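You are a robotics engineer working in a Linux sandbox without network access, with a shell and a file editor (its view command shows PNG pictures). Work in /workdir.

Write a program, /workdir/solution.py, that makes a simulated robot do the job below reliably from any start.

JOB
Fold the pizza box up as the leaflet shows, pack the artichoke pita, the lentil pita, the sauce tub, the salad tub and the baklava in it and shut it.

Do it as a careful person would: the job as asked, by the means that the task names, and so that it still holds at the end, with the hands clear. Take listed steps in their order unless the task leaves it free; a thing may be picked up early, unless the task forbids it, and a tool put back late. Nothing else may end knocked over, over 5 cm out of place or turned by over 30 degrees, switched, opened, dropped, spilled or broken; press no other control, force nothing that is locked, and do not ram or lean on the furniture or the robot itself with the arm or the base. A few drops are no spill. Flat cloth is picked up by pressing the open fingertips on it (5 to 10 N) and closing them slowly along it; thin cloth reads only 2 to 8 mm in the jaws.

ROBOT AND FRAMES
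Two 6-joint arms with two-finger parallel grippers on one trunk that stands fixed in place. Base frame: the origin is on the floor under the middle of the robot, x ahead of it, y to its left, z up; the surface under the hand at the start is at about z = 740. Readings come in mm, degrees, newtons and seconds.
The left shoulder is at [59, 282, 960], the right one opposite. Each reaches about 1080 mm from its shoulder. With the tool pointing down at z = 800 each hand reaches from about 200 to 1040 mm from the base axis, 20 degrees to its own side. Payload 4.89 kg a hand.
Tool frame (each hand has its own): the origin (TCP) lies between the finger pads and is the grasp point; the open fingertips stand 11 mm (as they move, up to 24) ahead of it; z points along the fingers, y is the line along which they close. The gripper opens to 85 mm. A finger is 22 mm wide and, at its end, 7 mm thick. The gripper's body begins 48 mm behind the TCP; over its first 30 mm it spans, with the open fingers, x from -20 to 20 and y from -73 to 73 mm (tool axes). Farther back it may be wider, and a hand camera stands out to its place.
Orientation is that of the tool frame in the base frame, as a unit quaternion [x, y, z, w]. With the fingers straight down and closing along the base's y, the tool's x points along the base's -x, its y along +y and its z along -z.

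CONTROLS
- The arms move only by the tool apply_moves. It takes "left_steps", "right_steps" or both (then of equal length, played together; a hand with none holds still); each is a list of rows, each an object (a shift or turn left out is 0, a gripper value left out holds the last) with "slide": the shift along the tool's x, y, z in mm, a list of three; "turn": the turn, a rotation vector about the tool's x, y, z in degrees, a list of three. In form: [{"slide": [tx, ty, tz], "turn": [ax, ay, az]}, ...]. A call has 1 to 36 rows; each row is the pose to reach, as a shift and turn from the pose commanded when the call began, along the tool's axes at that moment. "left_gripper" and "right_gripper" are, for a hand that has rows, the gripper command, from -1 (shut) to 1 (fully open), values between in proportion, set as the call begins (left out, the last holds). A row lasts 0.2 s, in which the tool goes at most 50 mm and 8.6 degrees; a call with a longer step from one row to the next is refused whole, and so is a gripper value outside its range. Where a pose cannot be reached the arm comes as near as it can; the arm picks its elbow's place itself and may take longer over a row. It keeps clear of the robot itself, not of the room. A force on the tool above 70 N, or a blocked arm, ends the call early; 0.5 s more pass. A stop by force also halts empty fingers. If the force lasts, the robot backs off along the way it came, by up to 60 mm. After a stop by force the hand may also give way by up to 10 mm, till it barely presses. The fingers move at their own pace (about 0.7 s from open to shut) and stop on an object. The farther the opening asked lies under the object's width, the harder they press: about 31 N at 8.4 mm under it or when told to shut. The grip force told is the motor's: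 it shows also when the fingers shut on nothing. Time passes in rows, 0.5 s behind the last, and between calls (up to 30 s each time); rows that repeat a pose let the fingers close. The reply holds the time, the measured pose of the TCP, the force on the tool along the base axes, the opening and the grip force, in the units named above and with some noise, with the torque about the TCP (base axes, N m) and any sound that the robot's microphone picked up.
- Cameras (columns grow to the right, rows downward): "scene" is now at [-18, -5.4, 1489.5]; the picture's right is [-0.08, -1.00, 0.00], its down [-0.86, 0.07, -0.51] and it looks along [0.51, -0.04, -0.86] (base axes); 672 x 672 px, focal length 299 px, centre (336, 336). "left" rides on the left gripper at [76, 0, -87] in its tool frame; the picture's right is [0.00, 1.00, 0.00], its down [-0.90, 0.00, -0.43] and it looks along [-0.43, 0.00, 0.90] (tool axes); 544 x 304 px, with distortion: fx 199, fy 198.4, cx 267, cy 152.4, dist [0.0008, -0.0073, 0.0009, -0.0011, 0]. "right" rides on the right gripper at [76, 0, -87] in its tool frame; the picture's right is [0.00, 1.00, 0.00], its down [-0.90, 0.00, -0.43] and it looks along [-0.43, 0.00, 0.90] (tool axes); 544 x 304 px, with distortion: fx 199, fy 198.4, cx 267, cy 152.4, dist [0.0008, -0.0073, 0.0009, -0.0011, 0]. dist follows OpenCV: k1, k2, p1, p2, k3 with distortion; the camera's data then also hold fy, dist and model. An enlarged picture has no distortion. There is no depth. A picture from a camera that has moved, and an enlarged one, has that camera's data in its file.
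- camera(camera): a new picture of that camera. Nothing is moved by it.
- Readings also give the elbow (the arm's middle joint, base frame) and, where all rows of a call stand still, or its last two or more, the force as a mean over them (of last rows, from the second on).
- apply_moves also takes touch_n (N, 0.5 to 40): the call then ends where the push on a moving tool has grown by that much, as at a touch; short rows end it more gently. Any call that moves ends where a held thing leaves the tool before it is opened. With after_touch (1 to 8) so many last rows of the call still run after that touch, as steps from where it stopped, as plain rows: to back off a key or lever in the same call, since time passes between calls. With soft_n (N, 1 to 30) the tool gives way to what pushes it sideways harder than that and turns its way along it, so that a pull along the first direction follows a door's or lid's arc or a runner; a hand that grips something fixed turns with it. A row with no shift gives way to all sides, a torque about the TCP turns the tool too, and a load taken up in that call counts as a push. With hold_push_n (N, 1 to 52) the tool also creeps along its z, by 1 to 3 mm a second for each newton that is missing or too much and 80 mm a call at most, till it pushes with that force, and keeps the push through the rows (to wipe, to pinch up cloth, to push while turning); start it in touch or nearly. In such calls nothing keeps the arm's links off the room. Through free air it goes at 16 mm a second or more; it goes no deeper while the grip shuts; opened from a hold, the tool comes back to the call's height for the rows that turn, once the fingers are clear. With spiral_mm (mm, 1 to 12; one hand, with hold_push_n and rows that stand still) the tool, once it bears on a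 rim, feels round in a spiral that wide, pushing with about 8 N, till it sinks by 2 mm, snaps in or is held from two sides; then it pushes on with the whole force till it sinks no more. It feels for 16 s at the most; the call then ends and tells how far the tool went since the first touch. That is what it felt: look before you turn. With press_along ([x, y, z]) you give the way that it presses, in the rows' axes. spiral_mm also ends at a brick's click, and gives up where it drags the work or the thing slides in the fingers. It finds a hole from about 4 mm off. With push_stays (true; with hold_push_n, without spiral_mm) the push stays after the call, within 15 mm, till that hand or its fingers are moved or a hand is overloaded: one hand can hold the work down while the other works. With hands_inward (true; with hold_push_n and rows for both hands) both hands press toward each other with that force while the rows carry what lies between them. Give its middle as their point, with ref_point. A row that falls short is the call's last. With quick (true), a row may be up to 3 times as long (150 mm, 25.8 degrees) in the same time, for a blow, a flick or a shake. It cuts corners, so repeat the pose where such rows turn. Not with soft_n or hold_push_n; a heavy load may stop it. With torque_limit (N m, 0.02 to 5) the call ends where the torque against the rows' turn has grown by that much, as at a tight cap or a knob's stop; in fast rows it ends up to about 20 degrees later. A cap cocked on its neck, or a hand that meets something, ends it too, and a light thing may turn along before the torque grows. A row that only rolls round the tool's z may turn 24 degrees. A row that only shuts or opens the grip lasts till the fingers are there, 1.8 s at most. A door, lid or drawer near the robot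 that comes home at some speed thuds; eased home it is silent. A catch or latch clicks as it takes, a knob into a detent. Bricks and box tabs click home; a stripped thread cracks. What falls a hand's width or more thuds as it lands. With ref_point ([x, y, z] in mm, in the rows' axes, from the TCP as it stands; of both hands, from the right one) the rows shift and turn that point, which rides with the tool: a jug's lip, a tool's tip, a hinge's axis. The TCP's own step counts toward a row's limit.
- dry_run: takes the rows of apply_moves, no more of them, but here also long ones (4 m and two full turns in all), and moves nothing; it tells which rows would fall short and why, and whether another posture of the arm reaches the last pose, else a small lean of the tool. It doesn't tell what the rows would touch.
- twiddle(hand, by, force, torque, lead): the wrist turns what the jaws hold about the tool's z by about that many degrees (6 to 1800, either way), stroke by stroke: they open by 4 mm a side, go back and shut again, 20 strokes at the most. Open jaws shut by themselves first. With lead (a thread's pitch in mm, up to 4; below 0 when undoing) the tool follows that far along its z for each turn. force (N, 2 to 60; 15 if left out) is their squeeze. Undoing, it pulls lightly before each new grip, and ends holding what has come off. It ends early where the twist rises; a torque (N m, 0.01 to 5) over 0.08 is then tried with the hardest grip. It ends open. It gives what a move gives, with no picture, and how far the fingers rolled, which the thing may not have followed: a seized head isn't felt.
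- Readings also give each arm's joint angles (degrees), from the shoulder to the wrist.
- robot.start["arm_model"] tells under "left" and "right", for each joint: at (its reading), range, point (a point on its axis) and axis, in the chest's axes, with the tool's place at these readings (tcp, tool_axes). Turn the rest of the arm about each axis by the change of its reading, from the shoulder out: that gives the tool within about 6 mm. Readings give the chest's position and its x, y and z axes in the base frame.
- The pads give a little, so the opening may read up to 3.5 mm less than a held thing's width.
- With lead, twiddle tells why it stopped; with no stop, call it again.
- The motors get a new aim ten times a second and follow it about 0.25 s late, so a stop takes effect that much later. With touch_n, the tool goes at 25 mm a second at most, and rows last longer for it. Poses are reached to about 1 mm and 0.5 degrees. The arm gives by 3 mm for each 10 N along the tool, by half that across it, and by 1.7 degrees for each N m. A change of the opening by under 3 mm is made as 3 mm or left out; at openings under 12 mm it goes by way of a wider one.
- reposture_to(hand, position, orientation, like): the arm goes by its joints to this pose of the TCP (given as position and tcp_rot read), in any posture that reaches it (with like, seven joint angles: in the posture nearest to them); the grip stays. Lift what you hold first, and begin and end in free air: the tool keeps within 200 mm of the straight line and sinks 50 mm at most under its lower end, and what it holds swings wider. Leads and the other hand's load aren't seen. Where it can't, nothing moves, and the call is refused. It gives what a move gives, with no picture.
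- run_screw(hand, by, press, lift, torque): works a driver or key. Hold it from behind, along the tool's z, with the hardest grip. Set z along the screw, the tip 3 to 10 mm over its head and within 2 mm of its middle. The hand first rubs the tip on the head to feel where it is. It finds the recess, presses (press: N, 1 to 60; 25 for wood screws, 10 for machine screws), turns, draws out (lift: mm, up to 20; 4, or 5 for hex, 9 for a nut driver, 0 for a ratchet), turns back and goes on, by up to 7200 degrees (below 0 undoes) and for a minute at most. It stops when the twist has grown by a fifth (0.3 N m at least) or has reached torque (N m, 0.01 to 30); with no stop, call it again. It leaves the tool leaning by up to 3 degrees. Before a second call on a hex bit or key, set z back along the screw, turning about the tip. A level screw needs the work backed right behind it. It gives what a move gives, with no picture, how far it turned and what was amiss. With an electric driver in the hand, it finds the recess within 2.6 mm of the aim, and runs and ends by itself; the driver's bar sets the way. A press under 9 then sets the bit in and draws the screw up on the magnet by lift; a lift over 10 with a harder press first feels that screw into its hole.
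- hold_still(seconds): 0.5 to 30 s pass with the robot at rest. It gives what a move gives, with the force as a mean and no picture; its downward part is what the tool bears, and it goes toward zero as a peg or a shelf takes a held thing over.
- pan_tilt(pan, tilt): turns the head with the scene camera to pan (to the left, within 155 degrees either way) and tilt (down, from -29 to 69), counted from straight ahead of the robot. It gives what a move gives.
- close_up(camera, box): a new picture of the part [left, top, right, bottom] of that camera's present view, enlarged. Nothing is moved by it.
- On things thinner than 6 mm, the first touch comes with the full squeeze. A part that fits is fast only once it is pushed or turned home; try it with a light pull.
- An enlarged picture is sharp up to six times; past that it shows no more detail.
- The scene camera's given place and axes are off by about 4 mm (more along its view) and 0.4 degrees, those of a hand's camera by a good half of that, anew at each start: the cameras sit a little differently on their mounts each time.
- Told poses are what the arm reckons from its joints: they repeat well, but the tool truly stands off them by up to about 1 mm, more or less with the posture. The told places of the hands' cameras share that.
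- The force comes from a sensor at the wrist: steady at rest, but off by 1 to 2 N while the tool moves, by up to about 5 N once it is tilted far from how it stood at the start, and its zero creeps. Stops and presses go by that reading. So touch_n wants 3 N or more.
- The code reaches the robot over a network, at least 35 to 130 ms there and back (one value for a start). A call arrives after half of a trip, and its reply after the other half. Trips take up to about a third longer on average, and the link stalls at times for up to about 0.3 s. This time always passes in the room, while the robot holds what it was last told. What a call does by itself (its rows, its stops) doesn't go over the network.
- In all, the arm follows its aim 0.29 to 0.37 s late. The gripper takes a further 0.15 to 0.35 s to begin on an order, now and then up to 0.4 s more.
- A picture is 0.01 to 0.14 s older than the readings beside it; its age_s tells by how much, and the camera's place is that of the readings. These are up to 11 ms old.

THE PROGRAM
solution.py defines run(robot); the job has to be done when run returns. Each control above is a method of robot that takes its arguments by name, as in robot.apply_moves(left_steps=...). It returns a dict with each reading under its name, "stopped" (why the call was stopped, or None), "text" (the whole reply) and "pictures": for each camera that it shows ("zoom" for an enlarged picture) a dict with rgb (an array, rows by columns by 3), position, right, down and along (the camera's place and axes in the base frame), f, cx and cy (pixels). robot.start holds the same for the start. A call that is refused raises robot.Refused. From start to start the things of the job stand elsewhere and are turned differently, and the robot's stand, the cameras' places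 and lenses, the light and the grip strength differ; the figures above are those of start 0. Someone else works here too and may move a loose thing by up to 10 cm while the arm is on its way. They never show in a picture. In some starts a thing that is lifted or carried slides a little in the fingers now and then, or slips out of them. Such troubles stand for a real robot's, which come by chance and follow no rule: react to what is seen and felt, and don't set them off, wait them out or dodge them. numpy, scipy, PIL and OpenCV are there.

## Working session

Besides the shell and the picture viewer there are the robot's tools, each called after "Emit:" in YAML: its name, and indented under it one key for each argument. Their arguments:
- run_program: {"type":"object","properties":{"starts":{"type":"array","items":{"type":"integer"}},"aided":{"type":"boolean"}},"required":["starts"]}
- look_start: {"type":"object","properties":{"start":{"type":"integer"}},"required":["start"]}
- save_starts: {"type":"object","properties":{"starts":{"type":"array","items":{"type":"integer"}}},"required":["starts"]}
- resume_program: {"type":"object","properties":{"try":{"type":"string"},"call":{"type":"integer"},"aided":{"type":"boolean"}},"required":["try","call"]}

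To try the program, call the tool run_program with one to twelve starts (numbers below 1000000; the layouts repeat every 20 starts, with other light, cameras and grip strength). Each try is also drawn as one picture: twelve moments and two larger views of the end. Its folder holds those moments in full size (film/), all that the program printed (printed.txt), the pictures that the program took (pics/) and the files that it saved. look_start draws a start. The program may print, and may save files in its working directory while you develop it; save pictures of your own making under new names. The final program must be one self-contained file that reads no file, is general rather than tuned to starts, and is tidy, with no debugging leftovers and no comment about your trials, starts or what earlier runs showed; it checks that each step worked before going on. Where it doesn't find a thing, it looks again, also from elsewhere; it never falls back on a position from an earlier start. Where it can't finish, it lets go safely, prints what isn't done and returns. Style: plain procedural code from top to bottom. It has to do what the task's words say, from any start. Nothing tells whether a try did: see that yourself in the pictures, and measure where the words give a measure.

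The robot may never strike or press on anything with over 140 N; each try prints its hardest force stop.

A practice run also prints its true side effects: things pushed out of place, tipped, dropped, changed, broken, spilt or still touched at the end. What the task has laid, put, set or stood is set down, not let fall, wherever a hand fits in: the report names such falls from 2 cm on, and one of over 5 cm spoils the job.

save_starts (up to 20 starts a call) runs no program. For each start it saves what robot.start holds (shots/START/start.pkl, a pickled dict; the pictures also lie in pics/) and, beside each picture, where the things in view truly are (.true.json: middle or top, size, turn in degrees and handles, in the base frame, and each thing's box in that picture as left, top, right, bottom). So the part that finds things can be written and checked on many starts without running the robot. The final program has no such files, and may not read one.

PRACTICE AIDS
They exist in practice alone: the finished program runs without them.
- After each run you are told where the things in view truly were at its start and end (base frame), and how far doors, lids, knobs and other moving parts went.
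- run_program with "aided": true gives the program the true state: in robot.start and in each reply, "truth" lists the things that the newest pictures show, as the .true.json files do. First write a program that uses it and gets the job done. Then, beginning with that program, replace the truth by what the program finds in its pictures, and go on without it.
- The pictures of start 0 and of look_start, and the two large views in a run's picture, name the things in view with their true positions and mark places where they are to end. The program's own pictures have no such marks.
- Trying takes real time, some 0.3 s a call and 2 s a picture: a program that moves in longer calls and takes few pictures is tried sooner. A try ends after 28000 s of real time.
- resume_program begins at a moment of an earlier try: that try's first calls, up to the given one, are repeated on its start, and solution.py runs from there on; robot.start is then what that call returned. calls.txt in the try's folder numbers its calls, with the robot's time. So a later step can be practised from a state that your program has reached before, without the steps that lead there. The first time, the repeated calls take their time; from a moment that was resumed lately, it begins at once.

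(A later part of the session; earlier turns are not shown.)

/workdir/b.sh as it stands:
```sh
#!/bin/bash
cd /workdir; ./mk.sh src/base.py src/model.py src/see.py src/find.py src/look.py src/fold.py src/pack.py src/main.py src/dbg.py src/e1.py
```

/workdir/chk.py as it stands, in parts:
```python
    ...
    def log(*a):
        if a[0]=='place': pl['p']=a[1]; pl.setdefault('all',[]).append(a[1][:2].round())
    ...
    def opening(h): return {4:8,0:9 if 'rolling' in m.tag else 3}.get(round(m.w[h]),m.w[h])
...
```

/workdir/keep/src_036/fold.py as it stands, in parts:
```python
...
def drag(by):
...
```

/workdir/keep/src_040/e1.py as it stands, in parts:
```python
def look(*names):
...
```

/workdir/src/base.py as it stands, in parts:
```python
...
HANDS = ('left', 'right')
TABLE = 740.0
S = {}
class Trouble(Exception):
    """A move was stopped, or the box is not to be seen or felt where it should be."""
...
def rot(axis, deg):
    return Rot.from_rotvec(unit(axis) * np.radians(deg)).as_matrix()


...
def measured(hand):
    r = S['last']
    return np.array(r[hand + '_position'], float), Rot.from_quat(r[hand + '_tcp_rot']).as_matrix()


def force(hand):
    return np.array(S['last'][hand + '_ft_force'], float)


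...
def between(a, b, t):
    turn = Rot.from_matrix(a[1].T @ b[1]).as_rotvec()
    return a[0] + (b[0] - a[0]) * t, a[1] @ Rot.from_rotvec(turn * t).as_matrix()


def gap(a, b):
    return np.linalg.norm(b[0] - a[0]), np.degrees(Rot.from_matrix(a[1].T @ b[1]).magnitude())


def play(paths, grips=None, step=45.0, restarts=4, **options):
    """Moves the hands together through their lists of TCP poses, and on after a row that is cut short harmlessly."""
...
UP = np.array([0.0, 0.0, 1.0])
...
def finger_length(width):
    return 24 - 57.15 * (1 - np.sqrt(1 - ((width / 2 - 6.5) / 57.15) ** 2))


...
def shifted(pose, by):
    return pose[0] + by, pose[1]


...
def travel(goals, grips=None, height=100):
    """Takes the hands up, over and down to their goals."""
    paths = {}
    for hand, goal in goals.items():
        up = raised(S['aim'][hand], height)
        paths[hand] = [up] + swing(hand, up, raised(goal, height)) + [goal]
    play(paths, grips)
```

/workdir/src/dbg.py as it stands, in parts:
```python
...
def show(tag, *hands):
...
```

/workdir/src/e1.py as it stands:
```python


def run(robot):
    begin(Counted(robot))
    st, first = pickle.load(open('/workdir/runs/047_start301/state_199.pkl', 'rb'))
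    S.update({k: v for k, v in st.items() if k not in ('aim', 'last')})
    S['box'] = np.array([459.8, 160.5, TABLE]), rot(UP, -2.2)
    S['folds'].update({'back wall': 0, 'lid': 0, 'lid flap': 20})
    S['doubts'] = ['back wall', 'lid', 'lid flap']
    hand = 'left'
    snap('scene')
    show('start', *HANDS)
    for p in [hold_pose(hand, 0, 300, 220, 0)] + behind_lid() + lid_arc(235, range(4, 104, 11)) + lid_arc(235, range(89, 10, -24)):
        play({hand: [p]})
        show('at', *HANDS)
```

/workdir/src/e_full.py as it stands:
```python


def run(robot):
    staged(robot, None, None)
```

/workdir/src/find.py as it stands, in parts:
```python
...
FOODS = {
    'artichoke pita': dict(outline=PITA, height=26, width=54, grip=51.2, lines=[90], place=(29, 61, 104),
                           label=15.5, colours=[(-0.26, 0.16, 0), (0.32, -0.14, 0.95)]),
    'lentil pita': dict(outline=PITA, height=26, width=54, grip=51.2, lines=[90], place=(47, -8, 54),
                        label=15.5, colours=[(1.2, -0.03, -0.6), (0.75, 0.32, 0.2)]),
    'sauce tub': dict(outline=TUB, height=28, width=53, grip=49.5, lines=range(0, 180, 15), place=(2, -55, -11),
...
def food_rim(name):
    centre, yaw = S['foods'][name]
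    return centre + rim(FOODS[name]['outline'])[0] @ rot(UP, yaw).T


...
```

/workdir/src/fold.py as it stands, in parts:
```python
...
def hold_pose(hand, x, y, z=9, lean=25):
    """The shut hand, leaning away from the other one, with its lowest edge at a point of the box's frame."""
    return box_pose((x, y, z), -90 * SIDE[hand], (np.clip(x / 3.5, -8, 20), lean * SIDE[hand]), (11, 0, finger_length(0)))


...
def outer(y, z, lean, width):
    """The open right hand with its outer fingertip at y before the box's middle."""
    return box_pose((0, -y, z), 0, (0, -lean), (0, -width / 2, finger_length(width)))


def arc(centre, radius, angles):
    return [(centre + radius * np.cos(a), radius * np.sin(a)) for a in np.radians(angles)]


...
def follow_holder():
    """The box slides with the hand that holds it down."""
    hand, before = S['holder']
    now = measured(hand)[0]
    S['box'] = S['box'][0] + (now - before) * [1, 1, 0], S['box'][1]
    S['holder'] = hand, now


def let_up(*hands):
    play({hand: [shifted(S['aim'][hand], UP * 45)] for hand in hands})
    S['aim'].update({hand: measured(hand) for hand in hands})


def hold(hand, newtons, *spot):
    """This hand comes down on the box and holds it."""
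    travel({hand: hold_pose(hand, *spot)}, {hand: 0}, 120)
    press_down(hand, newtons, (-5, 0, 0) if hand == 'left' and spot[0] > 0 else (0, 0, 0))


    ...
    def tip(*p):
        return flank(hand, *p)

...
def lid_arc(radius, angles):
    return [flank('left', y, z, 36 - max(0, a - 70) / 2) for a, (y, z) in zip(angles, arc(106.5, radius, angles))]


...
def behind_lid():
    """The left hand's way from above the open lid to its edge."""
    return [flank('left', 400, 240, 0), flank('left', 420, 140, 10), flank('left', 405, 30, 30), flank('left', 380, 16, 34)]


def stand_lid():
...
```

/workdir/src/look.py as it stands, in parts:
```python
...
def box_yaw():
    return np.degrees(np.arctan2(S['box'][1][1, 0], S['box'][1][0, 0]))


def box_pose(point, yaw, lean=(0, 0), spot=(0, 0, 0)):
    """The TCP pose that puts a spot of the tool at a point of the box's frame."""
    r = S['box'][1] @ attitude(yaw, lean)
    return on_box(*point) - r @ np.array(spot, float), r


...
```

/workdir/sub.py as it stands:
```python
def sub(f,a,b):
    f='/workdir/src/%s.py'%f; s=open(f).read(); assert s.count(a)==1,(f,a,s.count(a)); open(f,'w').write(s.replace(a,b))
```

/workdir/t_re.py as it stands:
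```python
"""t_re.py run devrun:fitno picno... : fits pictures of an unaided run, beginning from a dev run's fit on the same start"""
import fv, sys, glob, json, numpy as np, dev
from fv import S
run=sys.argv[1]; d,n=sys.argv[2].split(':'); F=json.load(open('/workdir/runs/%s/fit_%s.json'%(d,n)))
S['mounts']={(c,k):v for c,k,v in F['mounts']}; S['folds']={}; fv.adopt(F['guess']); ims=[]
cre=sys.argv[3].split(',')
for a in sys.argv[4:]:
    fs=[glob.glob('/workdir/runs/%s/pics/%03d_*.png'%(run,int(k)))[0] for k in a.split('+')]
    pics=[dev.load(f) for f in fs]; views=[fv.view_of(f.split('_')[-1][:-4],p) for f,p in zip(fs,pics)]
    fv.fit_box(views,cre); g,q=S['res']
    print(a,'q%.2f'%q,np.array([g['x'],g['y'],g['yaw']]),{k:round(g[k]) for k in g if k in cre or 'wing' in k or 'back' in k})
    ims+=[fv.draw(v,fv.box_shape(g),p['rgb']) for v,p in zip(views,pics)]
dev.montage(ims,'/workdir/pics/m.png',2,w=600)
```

Emit:
resume_program:
  try: "046_start301"
  call: 178
  aided: true

```text
start 301: the program ran to its end; ended at 412 s after 20 calls; force stops 0; side effects: lunch box is still touched; lunch box lid is still touched; lunch box flap is still touched; picture: runs/048_start301/film.png
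truly, at the start (base frame, mm): pizza box middle [417.0, 197.0, 741.0], turned 0.0 degrees; artichoke pita middle [369.0, -51.0, 753.0], turned 12.0 degrees; pizza box inside top [417.0, 199.0, 743.0], turned 0.0 degrees; lentil pita middle [520.0, -71.0, 753.0], turned 17.0 degrees; sauce tub middle [285.0, -171.0, 754.0], turned 54.0 degrees; salad tub middle [524.0, -193.0, 754.0], turned 119.0 degrees; baklava middle [439.0, -168.0, 752.0], turned 91.0 degrees; box leaflet middle [739.0, 124.0, 873.0], turned -92.0 degrees; pizza box right side middle [545.0, 198.0, 741.0], turned to 0.0 degrees (shut 90.0, open 0.0); pizza box right front ear middle [546.0, 66.0, 741.0], turned to -0.0 degrees (shut 90.0, open 0.0); medium divider middle [380.0, -365.0, 782.0], turned 0.0 degrees; slotted comb middle [564.0, -465.0, 764.0], turned -90.0 degrees; pizza box front wall middle [418.0, 64.0, 741.0], turned to -0.0 degrees (shut 90.0, open 0.0); pizza box right back ear middle [544.0, 331.0, 741.0], turned to 0.0 degrees (shut 90.0, open 0.0); slotted comb middle [516.0, -465.0, 764.0], turned -90.0 degrees; tall divider middle [380.0, -405.0, 790.0], turned 0.0 degrees
truly, at the end (base frame, mm): pizza box middle [462.0, 148.0, 741.0], turned -2.0 degrees; artichoke pita middle [319.0, -16.0, 753.0], turned 10.0 degrees; pizza box inside top [462.0, 149.0, 743.0], turned -2.0 degrees; lentil pita middle [520.0, -71.0, 753.0], turned 17.0 degrees; sauce tub middle [285.0, -171.0, 754.0], turned 54.0 degrees; salad tub middle [524.0, -193.0, 754.0], turned 119.0 degrees; baklava middle [439.0, -168.0, 752.0], turned 91.0 degrees; pizza box lid flap middle [472.0, 501.0, 835.0], turned to 58.7 degrees (shut 90.0, open 0.0); pizza box left side middle [361.0, 150.0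, 768.0], turned to 89.4 degrees (shut 90.0, open 0.0); pizza box right side middle [564.0, 145.0, 768.0], turned to 89.2 degrees (shut 90.0, open 0.0); pizza box inner wall middle [460.0, 48.0, 769.0], turned to 98.0 degrees (shut 90.0, open 0.0); pizza box wall top middle [460.0, 44.0, 795.0], turned to 81.2 degrees (shut 90.0, open 0.0); pizza box front wall middle [459.0, 41.0, 768.0], turned to 89.5 degrees (shut 90.0, open 0.0); pizza box left back ear middle [392.0, 251.0, 768.0], turned to 94.0 degrees (shut 90.0, open 0.0); pizza box right back ear middle [538.0, 249.0, 768.0], turned to 90.7 degrees (shut 90.0, open 0.0); pizza box lid middle [469.0, 402.0, 777.0], turned to 20.6 degrees (shut 90.0, open 0.0)
truly, parts that move: pizza box right side turns from 90 (shut) to 0 (open) degrees: 0 at the start, 0 to 160.4 on the way, 89.2 at the end; pizza box right front ear turns from 90 (shut) to 0 (open) degrees: -0 at the start, -75.7 to 172 on the way, 89.6 at the end; pizza box front wall turns from 90 (shut) to 0 (open) degrees: -0 at the start, -0 to 90 on the way, 89.5 at the end; pizza box right back ear turns from 90 (shut) to 0 (open) degrees: 0 at the start, -75.7 to 172 on the way, 90.7 at the end; pizza box wall top turns from 90 (shut) to 0 (open) degrees: -0 at the start, -0 to 131.9 on the way, 81.2 at the end; pizza box inner wall turns from 90 (shut) to 0 (open) degrees: 0 at the start, -0.2 to 108.9 on the way, 98 at the end; pizza box lid turns from 90 (shut) to 0 (open) degrees: 0 at the start, -0.2 to 66.4 on the way, 20.6 at the end; pizza box right lid wing turns from 90 (shut) to 0 (open) degrees: 0 at the start, 0 to 172 on the way, 91.5 at the end
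```

```bash
cd /workdir && cut -c1-190 runs/048_start301/log.txt | sed -E 's/ w0\/[0-9]+//g'
```

```text
start l[47. 166.1 119.8] F[1.5 1.2 0.1] r[1. -8.9 29. ] F[-4.2 -2.4 25. ] nbe=94 err -1,-1,-0
at l[0.6 289.1 243.5] F[0.6 0.4 0.5] r[1.1 -8.9 29. ] F[-4. -3.1 24.9] nbe=94 err -1,-1,-0
at l[1.1 411.1 263.8] F[0.2 0.5 0.4] r[1.1 -8.8 29. ] F[-4.8 -2.9 25. ] nbe=94 err -1,-1,-0
at l[0.4 435.2 161.5] F[0.9 0.7 0.2] r[1.1 -8.8 28.9] F[-4.3 -3. 25.6] nbe=94 err -1,-1,-0
at l[0.9 426.3 45.1] F[1.6 1.3 0.6] r[1.2 -8.8 28.9] F[-4.8 -3.9 25.2] lf=58 nbe=94 err -1,-1,-0
at l[0.5 402.3 30.1] F[1.7 1.8 0.7] r[1.2 -8.8 29. ] F[-4.5 -2.9 25.1] lf=58 nbe=94 err -1,-1,-0
at l[1.2 373.3 32.2] F[1.9 26.4 2. ] r[3.5 -11.8 29. ] F[-0.1 -13.4 24.6] l=4 lf=97 nbe=94 err -2,12,-0
at l[0.9 362.3 76.6] F[1.2 19.2 4.4] r[3.2 -11.3 29. ] F[0.4 -12.1 23.7] l=17 lf=97 nbe=94 err -2,14,-0
at l[1. 343.9 119. ] F[2.2 13.2 5.8] r[3.2 -11.3 29. ] F[0.4 -11.9 23.7] lf=87 nbe=94 err -2,14,-0
at l[1.2 318.8 156.7] F[4.9 7.6 4.3] r[3. -11.2 28.8] F[0.1 -11.1 23.4] lf=73 nbe=94 err -2,14,-0
at l[0.9 287.6 188.9] F[3.3 5.8 3.6] r[3. -10.9 28.8] F[0.1 -10.4 23.8] l=46 lf=69 nbe=94 err -2,13,-0
at l[0.6 250.4 215.6] F[3.4 4.6 3.6] r[2.9 -10.7 28.8] F[-0.3 -9.3 23.6] l=51 lf=67 nbe=94 err -2,13,-1
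at l[0.1 209.5 234.9] F[4. 3.1 3.2] r[2.8 -10.4 28.9] F[-0.3 -8.7 23.8] l=55 lf=64 nbe=94 err -2,13,-1
at l[-0.6 164.7 248. ] F[2.4 2. 2. ] r[2.8 -10.2 28.9] F[-0.2 -7.5 23.5] l=59 lf=61 nbe=94 err -2,13,-1
at l[-0.4 118.4 252.8] F[1.9 2. 1.3] r[2.8 -9.9 28.9] F[-0. -7. 23.3] l=62 lf=60 nbe=94 err -2,12,-1
at l[-1. 71.5 248.1] F[2. 1.3 0.8] r[2.5 -9.7 28.9] F[-0.2 -6.4 23.8] bw=46 l=66 lf=60 nbe=94 err -2,12,-1
at l[0.3 130.9 252. ] F[0.1 1.2 2.1] r[2.5 -9.5 28.9] F[0. -6.5 23.6] l=60 lf=59 nbe=94 err -2,12,-1
at l[-0.3 228.6 226.4] F[1.7 1.9 0.9] r[2.6 -9.4 28.9] F[-2.2 -5.4 24.9] l=52 lf=59 nbe=94 err -2,12,-1
at l[0.1 306.5 168.1] F[1.7 3. 1.2] r[2.7 -9.4 28.9] F[-2.2 -5.3 24.9] l=44 lf=59 nbe=94 err -2,12,-1
at l[0.2 359.8 85. ] F[0.9 16.7 6.8] r[2.8 -9.8 28.9] F[-2.2 -7.1 25.1] l=21 lf=59 nbe=94 err -2,12,-0
```

```bash
cd /workdir && cp src/e_full.py src/e1.py
python3 - <<'EOF'
from sub import sub
sub('fold', '''def slide_box(x, room):
    """Slides the box square to the table, to x and with its middle that far from the food. True if it gets there.
    A fingertip presses on the base and one on the lid. They slip a little, so they aim beyond."""
    rims = np.vstack([food_rim(name) for name in FOODS])
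    y = rims[:, 1].max(initial=S['table'][0][1] + 150, where=np.abs(rims[:, 0] - x) < 120) + room
    spots, place = {'left': (50, 320), 'right': (-15, -50)}, np.array([x, y, TABLE])
    log('place', place, S['front'], S['foot'], S['table'])
    for _ in range(4):
        start = S['box']
        if np.abs(start[0] - place).max() < 8 and abs(box_yaw()) < 3:
            return True
        goal = place + np.clip((place - start[0]) * 0.3, -6, 6), rot(UP, np.clip(-0.4 * box_yaw(), -6, 6))
        travel({hand: hold_pose(hand, *spots[hand]) for hand in HANDS}, dict.fromkeys(HANDS, 0))
        paths = {hand: [] for hand in HANDS}
        for t in (0, 0, 0, 0.25, 0.5, 0.75, 1, 1):
            S['box'] = between(start, goal, t)
            S['box'][0][1] = max(S['box'][0][1], between(start, goal, min(1, 2 * t))[0][1])
            for hand in HANDS:
                paths[hand].append(hold_pose(hand, *spots[hand], -4))
        S['box'] = between(start, goal, 0.8)
        play(paths, step=6)
        show('slid', *HANDS)
        let_up(*HANDS)
        look()
    return False
''', '''def drag(goal):
    """A fingertip on the base and one on the lid shift the box and turn it about the point between them, by turns:
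    to swing it about one of them takes more friction than they have. A shift away from the food comes first."""
    spots, middle, start = {'left': (50, 320), 'right': (-15, -50)}, np.array([17, 135, 0]), S['box']
    first, last = (p + r @ middle for p, r in (start, goal))
    turns = 1 + int(gap(start, goal)[1] / 9)
    stages = [(0, 0)] + [((k + 0.5) / turns, (k + done) / turns) for k in range(turns) for done in (0, 1)] + [(1, 1)]
    travel({hand: hold_pose(hand, *spots[hand]) for hand in HANDS}, dict.fromkeys(HANDS, 0))
    paths = {hand: [] for hand in HANDS}
    for shift, turn in stages:
        pivot, r = first + (last - first) * shift, between(start, goal, turn)[1]
        pivot[1] = max(pivot[1], first[1] + (last[1] - first[1]) * min(1, 2 * shift))
        S['box'] = pivot - r @ middle, r
        for hand in HANDS:
            paths[hand] += [hold_pose(hand, *spots[hand], -4)] * 3
    S['box'] = between(start, goal, 0.85)
    play(paths, step=6)
    show('slid', *HANDS)
    let_up(*HANDS)


def slide_box(x, room):
    """Slides the box square to the table, to x and with its middle that far from the food. True if it gets there.
    The fingers slip a little, so they aim beyond."""
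    rims = np.vstack([food_rim(name) for name in FOODS])
    y = rims[:, 1].max(initial=S['table'][0][1] + 150, where=np.abs(rims[:, 0] - x) < 120) + room
    place = np.array([x, y, TABLE])
    log('place', place, S['front'], S['foot'], S['table'])
    for slack in (8, 8, 8, 12, 16):
        missing = place - S['box'][0]
        if np.abs(missing).max() < slack and abs(box_yaw()) < slack / 3:
            return True
        drag((place + np.clip(missing * 0.25, -5, 5), rot(UP, np.clip(-0.25 * box_yaw(), -4, 4))))
        look()
    return False
''')
sub('fold', '''for x in (-2, overlap / 2, overlap, overlap)]})''', '''for x in (-2, overlap, overlap)]}, step=2.5)''')
sub('fold', '''            play({hand: [tip(edge - overlap, -1.5)] * 2})''', '''            play({hand: [tip(edge - overlap, -1.5)] * 2}, step=2.5)''')
sub('fold', '''    """Lifts the front wall by the standing inner wall."""''', '''    """Lifts the front wall by the standing inner wall, and then pushes it upright once."""''')
sub('fold', '''    show('rest', hand)
    S['folds'].update({'front wall': 31, 'wall top': 48, 'inner wall': 18})
''', '''    show('rest', hand)
    push = [(200, 70, 20), (185, 27, 42), (168, 27, 45), (148, 32, 45), (130, 39, 45), (113, 42, 45), (113, 42, 45)]
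    play({hand: [outer(*p, 0) for p in push]}, {hand: 0})
    show('pushed', hand)
    play({hand: [outer(150, 42, 45, 0), outer(190, 50, 45, 0)]})
    show('rest', hand)
    S['folds'].update({'front wall': 44, 'wall top': 46, 'inner wall': 19})
''')
sub('fold', '''    play({hand: [outer(200, 70, 20, 36), outer(178, 42, 45, 36)]})
    play({hand: [outer(175, 42, 45, 36)] * 3 + [outer(y, 42, 45, 36) for y in (150, 130, 118, pad)]}, {hand: 36})
    show('again', hand)
    for z, lean, width in [(42, 45, 44), (37, 32, 41), (34, 20, 36), (32, 8, 30)]:
        play({hand: [outer(pad, z, lean, width)] * 2}, {hand: width})
        show('roll', hand)
        if force(hand)[2] > 15:
''', '''    play({hand: [outer(y, 42, 45, 36) for y in (190, 190, 190, 175, 150, 130, 120, pad)]}, {hand: 36})
    show('again', hand)
    for z, lean, width, newtons in [(42, 45, 44, 15), (37, 32, 41, 15), (34, 20, 36, 12), (32, 8, 30, 21)]:
        play({hand: [outer(pad, z, lean, width)] * 2}, {hand: width})
        show('roll', hand)
        if force(hand)[2] > newtons:
''')
sub('fold', '''        travel({'right': outer(200, 70, 20, 36)}, {'right': 60})''', '''        travel({'right': outer(200, 70, 30, 36)}, {'right': 36})''')
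sub('fold', '''(113.5, 115.5, 117.5)''', '''(115, 117, 113.5)''')
sub('fold', '''def stand_lid():
    hand, holder = 'left', 'right'
    follow_holder()
    hold(holder, 25, 0, -10)
    play({hand: [hold_pose(hand, 45, y, z + 3, 16) for y, z in arc(106.5, 123.5, [3, 10, 20, 30, 45, 60])]})
    S['aim'][hand] = measured(hand)
    play({hand: [hold_pose(hand, 0, 300, 220, 0)] + behind_lid() + lid_arc(235, range(4, 104, 11))})
    show('up', hand)
''', '''def stand_lid():
    """The right hand lifts the lid a little by its wing, so that the left one gets under it and stands it up."""
    hand, holder = 'left', 'right'

    def wing(rise):
        (y, z), = arc(106.5, 140, [rise + 9])
        return box_pose((-96, y, z), 90, (0, -18 - rise), (0, 0, finger_length(0)))

    follow_holder()
    travel({holder: wing(0)}, {holder: 30}, 90)
    play({holder: [wing(0)] * 2}, {holder: 0})
    show('wing', holder)
    let_up(hand)
    if not 1.5 < opening(holder) < 8:
        raise Trouble('the wing is not between the pads')
    play({hand: [hold_pose(hand, 0, 300, 220, 0)] + behind_lid() + lid_arc(235, [4, 10]), holder: [wing(6), wing(12)]})
    show('under', hand, holder)
    play({holder: [wing(12)] * 3 + [shifted(wing(12), UP * 50)]}, {holder: 30})
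    hold(holder, 25, 0, -10)
    play({hand: lid_arc(235, range(15, 104, 11))})
    show('up', hand)
''')
EOF
./b.sh && cat chk.py && python3 chk.py 2>&1 | cut -c1-200
```

```text
import sys, mock, importlib, collections, json, numpy as np
from multiprocessing import Pool
sol=importlib.import_module('solution'); S=sol.S
E=json.load(open('/workdir/edges.json')); P=json.load(open('/workdir/places.json'))
def one(i):
    m=mock.Mock(i); b=m.th['pizza box']; pl={}
    def survey(v):
        e=E[str(i)]; S['front']=e['front']; S['foot']=2*P[str(i)][0][0]-e['front']+34
        S['table']=np.array([e['front'],e['left']-940]),np.array([e['front']+600,e['left']]); return dict(x=b['centre'][0],y=b['centre'][1],yaw=b['yaw'])
    def see_food(v,name,least=0):
        if name not in S['foods']: S['foods'][name]=np.array(m.th[name]['centre'],float),m.th[name]['yaw']
        return True
    real_put=sol.put
    def put(name):
        real_put(name); x,y,l=sol.FOODS[name]['place']; S['foods'][name]=sol.on_box(x,y,16),l-sol.FOODS[name]['lines'][0]
    def log(*a):
        if a[0]=='place': pl['p']=a[1]; pl.setdefault('all',[]).append(a[1][:2].round())
    def fit_box(v,c=()):
        if 'p' in pl: S['box']=pl.pop('p'),np.eye(3)
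        return True
    def opening(h): return {4:8,0:9 if 'rolling' in m.tag else 3}.get(round(m.w[h]),m.w[h])
    real_pry=sol.pry
    def pry(*a):
        try: real_pry(*a)
        except sol.Trouble: pass
    sol.force=lambda h: np.array([0,0,0.]) 
    over=dict(snap=lambda c:{'camera':c},survey=survey,see_food=see_food,put=put,log=log,fit_box=fit_box,opening=opening,climb=lambda v,s,g,*a:g,
              refine=lambda v,s,g,sp,*a:({**dict.fromkeys(sp,0),**g},1),remounted=lambda v,g:v,spot_food=lambda v,n,*a:(1,S['foods'][n][0]),
              pry=lambda hand,tip,crease,length,*a:sol.play({hand:[tip(crease+length+8,-1),tip(crease+length-3,-1)]+[tip(*p) for p in sol.arc(crease,length,[20,40,58,30])]}))
    old={k:getattr(sol,k) for k in over}; sol.__dict__.update(over)
    try: sol.run(m)
    finally: sol.__dict__.update(old)
    return i,m.t,m.worst,pl['all']
if __name__=='__main__':
    T=collections.defaultdict(list)
    res=Pool(2).map(one,list(map(int,sys.argv[1:] or range(20))))
    for i,t,w,pl in res:
        for k,(d,what,n) in w.items():
            if k[1]=='arms' and d>5 and all(x.startswith(('pad','link','fol')) for x in what.split('/')): continue
            T[k].append((d,i,what,n))
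    print('t',round(res[0][1]),'place diffs',[(i,(np.array(pl)-P[str(i)])[:,1].round().tolist()) for i,_,_,pl in res if np.abs((np.array(pl)-P[str(i)])[:,1]).max()>8])
    for k,v in T.items():
        v.sort(); print(*k,'|',' '.join('%d:%.0f'%(i,d) for d,i,_,_ in v[:7]),'|',v[0][2],'#%d'%v[0][3])
t 451 place diffs [(4, [-9.0, -2.0]), (5, [10.0, 10.0]), (7, [-8.0, -11.0]), (9, [-9.0, -9.0]), (15, [-9.0, -9.0]), (16, [15.0, 14.0]), (18, [-7.0, -10.0])]
folding up the far side left leaflet | 14:18 9:19 8:20 2:20 6:20 19:21 7:22 | link1 #10
folding the wings and the flap of the lid left leaflet | 7:11 14:13 2:15 8:17 12:17 4:20 19:22 | link1 #122
packing the lentil pita right leaflet | 3:21 | link1 #154
folding in the far front ear right leaflet | 12:11 4:20 | link-1 #27
```

Emit:
run_program:
  starts: [313,311,315,316,318,319]
  aided: true

```text
start 313: the program ran to its end; ended at 614 s after 279 calls; force stops 0; side effects: none; picture: runs/049_start313/film.png
truly, at the start (base frame, mm): pizza box middle [457.0, 77.0, 741.0], turned -6.0 degrees; artichoke pita middle [458.0, -223.0, 753.0], turned 18.0 degrees; pizza box inside top [457.0, 79.0, 743.0], turned -6.0 degrees; lentil pita middle [670.0, -278.0, 753.0], turned -161.0 degrees; sauce tub middle [651.0, -170.0, 754.0], turned -88.0 degrees; salad tub middle [440.0, -313.0, 754.0], turned 88.0 degrees; baklava middle [326.0, -261.0, 752.0], turned -149.0 degrees; tall divider middle [430.0, -505.0, 790.0], turned 0.0 degrees; medium divider middle [430.0, -465.0, 782.0], turned 0.0 degrees; slotted comb middle [566.0, -565.0, 764.0], turned -90.0 degrees; short divider middle [430.0, -545.0, 774.0], turned 0.0 degrees; slotted comb middle [614.0, -565.0, 764.0], turned -90.0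 degrees; comb holder middle [590.0, -565.0, 749.0], turned -90.0 degrees; short divider middle [430.0, -585.0, 774.0], turned 0.0 degrees; divider holder middle [430.0, -565.0, 753.0], turned -90.0 degrees; tall divider middle [430.0, -625.0, 790.0], turned 0.0 degrees
truly, at the end (base frame, mm): pizza box middle [493.0, -50.0, 741.0], turned -2.0 degrees; pizza box wall top middle [490.0, -154.0, 795.0], turned to 81.3 degrees (shut 90.0, open 0.0); pizza box lid flap middle [490.0, -145.0, 771.0], turned to 87.2 degrees (shut 90.0, open 0.0); pizza box inner wall middle [490.0, -150.0, 769.0], turned to 97.8 degrees (shut 90.0, open 0.0); pizza box front wall middle [490.0, -157.0, 768.0], turned to 89.5 degrees (shut 90.0, open 0.0); pizza box back wall middle [496.0, 57.0, 768.0], turned to 87.7 degrees (shut 90.0, open 0.0); pizza box lid middle [493.0, -43.0, 794.0], turned to 92.6 degrees (shut 90.0, open 0.0); pizza box left lid wing middle [398.0, -44.0, 773.0], turned to 94.0 degrees (shut 90.0, open 0.0); pizza box left side middle [391.0, -47.0, 768.0], turned to 89.4 degrees (shut 90.0, open 0.0); pizza box right side middle [595.0, -53.0, 768.0], turned to 89.9 degrees (shut 90.0, open 0.0); box leaflet middle [794.0, 80.0, 873.0], turned -90.0 degrees; medium divider middle [430.0, -465.0, 782.0], turned 0.0 degrees; tall divider middle [430.0, -505.0, 790.0], turned 0.0 degrees; short divider middle [430.0, -545.0, 774.0], turned 0.0 degrees; divider holder middle [430.0, -565.0, 753.0], turned -90.0 degrees
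truly, parts that move: pizza box wall top turns from 90 (shut) to 0 (open) degrees: -0 at the start, -0 to 132.6 on the way, 81.3 at the end; pizza box front wall turns from 90 (shut) to 0 (open) degrees: -0 at the start, -0 to 90.2 on the way, 89.5 at the end; pizza box inner wall turns from 90 (shut) to 0 (open) degrees: 0 at the start, -0.1 to 110.3 on the way, 97.8 at the end; pizza box lid turns from 90 (shut) to 0 (open) degrees: 0 at the start, -2.9 to 92.6 on the way, 92.6 at the end; pizza box right lid wing turns from 90 (shut) to 0 (open) degrees: 0 at the start, 0 to 172 on the way, 93.2 at the end; pizza box lid flap turns from 90 (shut) to 0 (open) degrees: 0 at the start, 0 to 113.8 on the way, 87.2 at the end; pizza box left front ear turns from 90 (shut) to 0 (open) degrees: -0 at the start, -77 to 172 on the way, 89.6 at the end; pizza box right front ear turns from 90 (shut) to 0 (open) degrees: -0 at the start, -74.3 to 172 on the way, 89.6 at the end

start 311: the program ran to its end; ended at 575 s after 270 calls; force stops 0; side effects: none; picture: runs/049_start311/film.png
truly, at the start (base frame, mm): pizza box middle [471.0, 209.0, 741.0], turned -15.0 degrees; artichoke pita middle [342.0, -61.0, 753.0], turned 140.0 degrees; pizza box inside top [472.0, 211.0, 743.0], turned -15.0 degrees; lentil pita middle [669.0, -159.0, 753.0], turned 82.0 degrees; sauce tub middle [537.0, -211.0, 754.0], turned -108.0 degrees; salad tub middle [455.0, -199.0, 754.0], turned 79.0 degrees; baklava middle [514.0, -77.0, 752.0], turned 48.0 degrees; box leaflet middle [787.0, 193.0, 873.0], turned -90.0 degrees; pizza box right back ear middle [629.0, 304.0, 741.0], turned to 0.0 degrees (shut 90.0, open 0.0); pizza box right side middle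 [595.0, 176.0, 741.0], turned to 0.0 degrees (shut 90.0, open 0.0); pizza box right lid wing middle [655.0, 434.0, 741.0], turned to 0.0 degrees (shut 90.0, open 0.0); pizza box back wall middle [506.0, 338.0, 741.0], turned to -0.0 degrees (shut 90.0, open 0.0); slotted comb middle [614.0, -465.0, 764.0], turned -90.0 degrees; pizza box lid middle [540.0, 461.0, 741.0], turned to 0.0 degrees (shut 90.0, open 0.0); slotted comb middle [566.0, -465.0, 764.0], turned -90.0 degrees; comb holder middle [590.0, -465.0, 749.0], turned -90.0 degrees
truly, at the end (base frame, mm): pizza box wall top middle [471.0, -13.0, 795.0], turned to 80.9 degrees (shut 90.0, open 0.0); pizza box inner wall middle [471.0, -9.0, 770.0], turned to 98.2 degrees (shut 90.0, open 0.0); pizza box front wall middle [471.0, -16.0, 768.0], turned to 89.5 degrees (shut 90.0, open 0.0); pizza box lid flap middle [471.0, -5.0, 770.0], turned to 88.0 degrees (shut 90.0, open 0.0); pizza box back wall middle [478.0, 198.0, 768.0], turned to 88.8 degrees (shut 90.0, open 0.0); pizza box lid middle [474.0, 97.0, 793.0], turned to 92.0 degrees (shut 90.0, open 0.0); pizza box left lid wing middle [379.0, 97.0, 772.0], turned to 93.6 degrees (shut 90.0, open 0.0); pizza box left side middle [372.0, 94.0, 768.0], turned to 89.3 degrees (shut 90.0, open 0.0); pizza box right side middle [576.0, 87.0, 768.0], turned to 89.3 degrees (shut 90.0, open 0.0); box leaflet middle [787.0, 193.0, 873.0], turned -90.0 degrees; medium divider middle [430.0, -365.0, 782.0], turned 0.0 degrees; tall divider middle [430.0, -405.0, 790.0], turned 0.0 degrees
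truly, parts that move: pizza box right back ear turns from 90 (shut) to 0 (open) degrees: 0 at the start, -76 to 172 on the way, 90.3 at the end; pizza box right side turns from 90 (shut) to 0 (open) degrees: 0 at the start, 0 to 160.5 on the way, 89.3 at the end; pizza box right lid wing turns from 90 (shut) to 0 (open) degrees: 0 at the start, 0 to 172 on the way, 92.3 at the end; pizza box back wall turns from 90 (shut) to 0 (open) degrees: -0 at the start, -0.5 to 90.5 on the way, 88.8 at the end; pizza box lid turns from 90 (shut) to 0 (open) degrees: 0 at the start, -0.7 to 92 on the way, 92 at the end; pizza box front wall turns from 90 (shut) to 0 (open) degrees: -0 at the start, -0 to 89.9 on the way, 89.5 at the end; pizza box wall top turns from 90 (shut) to 0 (open) degrees: -0 at the start, -0 to 122.4 on the way, 80.9 at the end; pizza box inner wall turns from 90 (shut) to 0 (open) degrees: 0 at the start, -0.1 to 108.7 on the way, 98.2 at the end

start 315: the program ran to its end; ended at 563 s after 269 calls; force stops 0; side effects: none; picture: runs/049_start315/film.png
truly, at the start (base frame, mm): pizza box middle [529.0, 215.0, 741.0], turned 21.0 degrees; artichoke pita middle [397.0, -61.0, 753.0], turned 64.0 degrees; pizza box inside top [528.0, 217.0, 743.0], turned 21.0 degrees; lentil pita middle [585.0, -89.0, 753.0], turned -94.0 degrees; sauce tub middle [666.0, -114.0, 754.0], turned -159.0 degrees; salad tub middle [423.0, -213.0, 754.0], turned -106.0 degrees; baklava middle [540.0, -235.0, 752.0], turned -91.0 degrees; box leaflet middle [835.0, 172.0, 873.0], turned -90.0 degrees; pizza box right side middle [648.0, 262.0, 741.0], turned to 0.0 degrees (shut 90.0, open 0.0); pizza box right front ear middle [696.0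, 138.0, 741.0], turned to -0.0 degrees (shut 90.0, open 0.0); slotted comb middle [664.0, -465.0, 764.0], turned -90.0 degrees; slotted comb middle [616.0, -465.0, 764.0], turned -90.0 degrees; pizza box front wall middle [577.0, 91.0, 741.0], turned to -0.0 degrees (shut 90.0, open 0.0); comb holder middle [640.0, -465.0, 749.0], turned -90.0 degrees; pizza box wall top middle [587.0, 63.0, 741.0], turned to -0.0 degrees (shut 90.0, open 0.0); medium divider middle [480.0, -365.0, 782.0], turned 0.0 degrees
truly, at the end (base frame, mm): pizza box middle [519.0, 125.0, 741.0], turned -1.0 degrees; pizza box wall top middle [517.0, 21.0, 795.0], turned to 81.5 degrees (shut 90.0, open 0.0); pizza box lid flap middle [517.0, 29.0, 772.0], turned to 87.3 degrees (shut 90.0, open 0.0); pizza box inner wall middle [517.0, 25.0, 769.0], turned to 97.6 degrees (shut 90.0, open 0.0); pizza box front wall middle [517.0, 18.0, 768.0], turned to 89.5 degrees (shut 90.0, open 0.0); pizza box back wall middle [521.0, 232.0, 768.0], turned to 87.7 degrees (shut 90.0, open 0.0); pizza box lid middle [519.0, 132.0, 794.0], turned to 92.5 degrees (shut 90.0, open 0.0); pizza box left lid wing middle [423.0, 130.0, 773.0], turned to 93.4 degrees (shut 90.0, open 0.0); pizza box left side middle [417.0, 126.0, 768.0], turned to 89.3 degrees (shut 90.0, open 0.0); pizza box right side middle [620.0, 123.0, 768.0], turned to 89.3 degrees (shut 90.0, open 0.0); box leaflet middle [835.0, 172.0, 873.0], turned -90.0 degrees; medium divider middle [480.0, -365.0, 782.0], turned 0.0 degrees; tall divider middle [480.0, -405.0, 790.0], turned 0.0 degrees
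truly, parts that move: pizza box right side turns from 90 (shut) to 0 (open) degrees: 0 at the start, 0 to 160.7 on the way, 89.3 at the end; pizza box right front ear turns from 90 (shut) to 0 (open) degrees: -0 at the start, -76.7 to 172 on the way, 89.6 at the end; pizza box front wall turns from 90 (shut) to 0 (open) degrees: -0 at the start, -0 to 90 on the way, 89.5 at the end; pizza box wall top turns from 90 (shut) to 0 (open) degrees: -0 at the start, -0 to 129.9 on the way, 81.5 at the end; pizza box inner wall turns from 90 (shut) to 0 (open) degrees: 0 at the start, 0 to 109.2 on the way, 97.6 at the end; pizza box right lid wing turns from 90 (shut) to 0 (open) degrees: 0 at the start, 0 to 172 on the way, 90.3 at the end; pizza box lid turns from 90 (shut) to 0 (open) degrees: 0 at the start, -0.2 to 92.5 on the way, 92.5 at the end; pizza box lid flap turns from 90 (shut) to 0 (open) degrees: 0 at the start, 0 to 115.4 on the way, 87.3 at the end

start 316: the program ran to its end; ended at 588 s after 272 calls; force stops 0; side effects: none; picture: runs/049_start316/film.png
truly, at the start (base frame, mm): pizza box middle [476.0, 277.0, 741.0], turned 19.0 degrees; artichoke pita middle [350.0, -7.0, 753.0], turned 119.0 degrees; pizza box inside top [476.0, 278.0, 743.0], turned 19.0 degrees; lentil pita middle [522.0, -61.0, 753.0], turned 121.0 degrees; sauce tub middle [476.0, -166.0, 754.0], turned 91.0 degrees; salad tub middle [364.0, -128.0, 754.0], turned 4.0 degrees; baklava middle [665.0, -43.0, 752.0], turned -152.0 degrees; box leaflet middle [777.0, 255.0, 873.0], turned -90.0 degrees; pizza box right side middle [597.0, 319.0, 741.0], turned to 0.0 degrees (shut 90.0, open 0.0); pizza box right front ear middle [641.0, 193.0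, 741.0], turned to -0.0 degrees (shut 90.0, open 0.0); slotted comb middle [614.0, -415.0, 764.0], turned -90.0 degrees; slotted comb middle [566.0, -415.0, 764.0], turned -90.0 degrees; tall divider middle [430.0, -355.0, 790.0], turned 0.0 degrees; medium divider middle [430.0, -315.0, 782.0], turned 0.0 degrees; comb holder middle [590.0, -415.0, 749.0], turned -90.0 degrees; pizza box right back ear middle [554.0, 444.0, 741.0], turned to 0.0 degrees (shut 90.0, open 0.0)
truly, at the end (base frame, mm): pizza box middle [471.0, 179.0, 741.0], turned -1.0 degrees; pizza box wall top middle [468.0, 76.0, 795.0], turned to 81.4 degrees (shut 90.0, open 0.0); pizza box lid flap middle [468.0, 84.0, 772.0], turned to 88.3 degrees (shut 90.0, open 0.0); pizza box inner wall middle [468.0, 79.0, 769.0], turned to 97.7 degrees (shut 90.0, open 0.0); pizza box front wall middle [468.0, 72.0, 768.0], turned to 89.5 degrees (shut 90.0, open 0.0); pizza box back wall middle [474.0, 286.0, 768.0], turned to 88.4 degrees (shut 90.0, open 0.0); pizza box lid middle [471.0, 186.0, 794.0], turned to 91.6 degrees (shut 90.0, open 0.0); pizza box left lid wing middle [375.0, 184.0, 773.0], turned to 93.6 degrees (shut 90.0, open 0.0); pizza box left side middle [369.0, 182.0, 768.0], turned to 89.2 degrees (shut 90.0, open 0.0); pizza box right side middle [572.0, 177.0, 768.0], turned to 89.9 degrees (shut 90.0, open 0.0); box leaflet middle [777.0, 255.0, 873.0], turned -90.0 degrees; medium divider middle [430.0, -315.0, 782.0], turned 0.0 degrees
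truly, parts that move: pizza box right side turns from 90 (shut) to 0 (open) degrees: 0 at the start, 0 to 160.6 on the way, 89.9 at the end; pizza box right front ear turns from 90 (shut) to 0 (open) degrees: -0 at the start, -76.4 to 172 on the way, 89.6 at the end; pizza box right back ear turns from 90 (shut) to 0 (open) degrees: 0 at the start, -76.3 to 172 on the way, 90.5 at the end; pizza box wall top turns from 90 (shut) to 0 (open) degrees: -0 at the start, -0 to 125.9 on the way, 81.4 at the end; pizza box front wall turns from 90 (shut) to 0 (open) degrees: -0 at the start, -0 to 89.9 on the way, 89.5 at the end; pizza box inner wall turns from 90 (shut) to 0 (open) degrees: 0 at the start, -0.1 to 108.7 on the way, 97.7 at the end; pizza box lid turns from 90 (shut) to 0 (open) degrees: 0 at the start, -1.8 to 91.6 on the way, 91.6 at the end; pizza box right lid wing turns from 90 (shut) to 0 (open) degrees: 0 at the start, 0 to 172 on the way, 91.9 at the end

start 318: the program ran to its end; ended at 589 s after 288 calls; force stops 0; side effects: none; picture: runs/049_start318/film.png
truly, at the start (base frame, mm): pizza box middle [503.0, 153.0, 741.0], turned 12.0 degrees; artichoke pita middle [338.0, -38.0, 753.0], turned 31.0 degrees; pizza box inside top [503.0, 155.0, 743.0], turned 12.0 degrees; lentil pita middle [489.0, -151.0, 753.0], turned 129.0 degrees; sauce tub middle [383.0, -139.0, 754.0], turned 123.0 degrees; salad tub middle [550.0, -287.0, 754.0], turned 28.0 degrees; baklava middle [606.0, -163.0, 752.0], turned 168.0 degrees; medium divider middle [430.0, -365.0, 782.0], turned 0.0 degrees; tall divider middle [430.0, -405.0, 790.0], turned 0.0 degrees; box leaflet middle [782.0, 178.0, 873.0], turned -90.0 degrees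; slotted comb middle [566.0, -465.0, 764.0], turned -90.0 degrees; slotted comb middle [614.0, -465.0, 764.0], turned -90.0 degrees; pizza box right side middle [628.0, 180.0, 741.0], turned to 0.0 degrees (shut 90.0, open 0.0); comb holder middle [590.0, -465.0, 749.0], turned -90.0 degrees; pizza box right back ear middle [601.0, 309.0, 741.0], turned to 0.0 degrees (shut 90.0, open 0.0); short divider middle [430.0, -445.0, 774.0], turned 0.0 degrees
truly, at the end (base frame, mm): pizza box middle [468.0, 121.0, 741.0], turned -1.0 degrees; pizza box wall top middle [465.0, 17.0, 795.0], turned to 81.6 degrees (shut 90.0, open 0.0); pizza box lid flap middle [465.0, 25.0, 773.0], turned to 88.6 degrees (shut 90.0, open 0.0); pizza box inner wall middle [465.0, 21.0, 769.0], turned to 97.5 degrees (shut 90.0, open 0.0); pizza box front wall middle [465.0, 14.0, 768.0], turned to 89.5 degrees (shut 90.0, open 0.0); pizza box lid middle [468.0, 127.0, 795.0], turned to 91.3 degrees (shut 90.0, open 0.0); pizza box back wall middle [470.0, 228.0, 768.0], turned to 88.6 degrees (shut 90.0, open 0.0); pizza box left lid wing middle [372.0, 126.0, 774.0], turned to 93.3 degrees (shut 90.0, open 0.0); pizza box left side middle [366.0, 123.0, 768.0], turned to 89.2 degrees (shut 90.0, open 0.0); pizza box right side middle [569.0, 119.0, 768.0], turned to 90.4 degrees (shut 90.0, open 0.0); box leaflet middle [782.0, 178.0, 873.0], turned -90.0 degrees; medium divider middle [430.0, -365.0, 782.0], turned 0.0 degrees
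truly, parts that move: pizza box right side turns from 90 (shut) to 0 (open) degrees: 0 at the start, 0 to 160.4 on the way, 90.4 at the end; pizza box right back ear turns from 90 (shut) to 0 (open) degrees: 0 at the start, -75.6 to 172 on the way, 90.9 at the end; pizza box wall top turns from 90 (shut) to 0 (open) degrees: -0 at the start, -0 to 126.4 on the way, 81.6 at the end; pizza box front wall turns from 90 (shut) to 0 (open) degrees: -0 at the start, -0 to 90.5 on the way, 89.5 at the end; pizza box inner wall turns from 90 (shut) to 0 (open) degrees: 0 at the start, -0.1 to 108.9 on the way, 97.5 at the end; pizza box lid turns from 90 (shut) to 0 (open) degrees: 0 at the start, -0.3 to 91.3 on the way, 91.3 at the end; pizza box right lid wing turns from 90 (shut) to 0 (open) degrees: 0 at the start, 0 to 172 on the way, 93.4 at the end; pizza box lid flap turns from 90 (shut) to 0 (open) degrees: 0 at the start, 0 to 116 on the way, 88.6 at the end

start 319: the program ran to its end; ended at 572 s after 276 calls; force stops 0; side effects: none; picture: runs/049_start319/film.png
truly, at the start (base frame, mm): pizza box middle [446.0, 197.0, 741.0], turned 0.0 degrees; artichoke pita middle [426.0, -183.0, 753.0], turned -98.0 degrees; pizza box inside top [446.0, 199.0, 743.0], turned 0.0 degrees; lentil pita middle [610.0, -133.0, 753.0], turned -125.0 degrees; sauce tub middle [310.0, -203.0, 754.0], turned 160.0 degrees; salad tub middle [484.0, -77.0, 754.0], turned 154.0 degrees; baklava middle [586.0, -239.0, 752.0], turned -179.0 degrees; box leaflet middle [731.0, 221.0, 873.0], turned -89.0 degrees; pizza box right side middle [574.0, 196.0, 741.0], turned to 0.0 degrees (shut 90.0, open 0.0); slotted comb middle [564.0, -465.0, 764.0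], turned -90.0 degrees; pizza box right front ear middle [573.0, 63.0, 741.0], turned to -0.0 degrees (shut 90.0, open 0.0); slotted comb middle [516.0, -465.0, 764.0], turned -90.0 degrees; pizza box front wall middle [445.0, 64.0, 741.0], turned to -0.0 degrees (shut 90.0, open 0.0); comb holder middle [540.0, -465.0, 749.0], turned -90.0 degrees; pizza box right back ear middle [575.0, 329.0, 741.0], turned to 0.0 degrees (shut 90.0, open 0.0); pizza box wall top middle [445.0, 34.0, 741.0], turned to -0.0 degrees (shut 90.0, open 0.0)
truly, at the end (base frame, mm): pizza box middle [455.0, 100.0, 741.0], turned -3.0 degrees; pizza box wall top middle [451.0, -4.0, 795.0], turned to 80.8 degrees (shut 90.0, open 0.0); pizza box lid flap middle [451.0, 4.0, 772.0], turned to 87.3 degrees (shut 90.0, open 0.0); pizza box inner wall middle [451.0, 0.0, 770.0], turned to 98.3 degrees (shut 90.0, open 0.0); pizza box front wall middle [450.0, -7.0, 768.0], turned to 89.5 degrees (shut 90.0, open 0.0); pizza box back wall middle [460.0, 207.0, 768.0], turned to 87.7 degrees (shut 90.0, open 0.0); pizza box lid middle [456.0, 107.0, 794.0], turned to 92.5 degrees (shut 90.0, open 0.0); pizza box left lid wing middle [360.0, 107.0, 773.0], turned to 93.0 degrees (shut 90.0, open 0.0); pizza box left side middle [354.0, 104.0, 768.0], turned to 89.5 degrees (shut 90.0, open 0.0); pizza box right side middle [557.0, 95.0, 768.0], turned to 89.3 degrees (shut 90.0, open 0.0); box leaflet middle [731.0, 221.0, 873.0], turned -89.0 degrees; medium divider middle [380.0, -365.0, 782.0], turned 0.0 degrees; tall divider middle [380.0, -405.0, 790.0], turned 0.0 degrees
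truly, parts that move: pizza box right side turns from 90 (shut) to 0 (open) degrees: 0 at the start, 0 to 160.5 on the way, 89.3 at the end; pizza box right front ear turns from 90 (shut) to 0 (open) degrees: -0 at the start, -76.1 to 172 on the way, 89.6 at the end; pizza box front wall turns from 90 (shut) to 0 (open) degrees: -0 at the start, -0 to 90 on the way, 89.5 at the end; pizza box right back ear turns from 90 (shut) to 0 (open) degrees: 0 at the start, -76 to 172 on the way, 90.4 at the end; pizza box wall top turns from 90 (shut) to 0 (open) degrees: -0 at the start, -0 to 131.7 on the way, 80.8 at the end; pizza box inner wall turns from 90 (shut) to 0 (open) degrees: 0 at the start, -0.1 to 110.2 on the way, 98.3 at the end; pizza box lid turns from 90 (shut) to 0 (open) degrees: 0 at the start, -0.6 to 92.5 on the way, 92.5 at the end; pizza box right lid wing turns from 90 (shut) to 0 (open) degrees: 0 at the start, 0 to 172 on the way, 93.7 at the end
```

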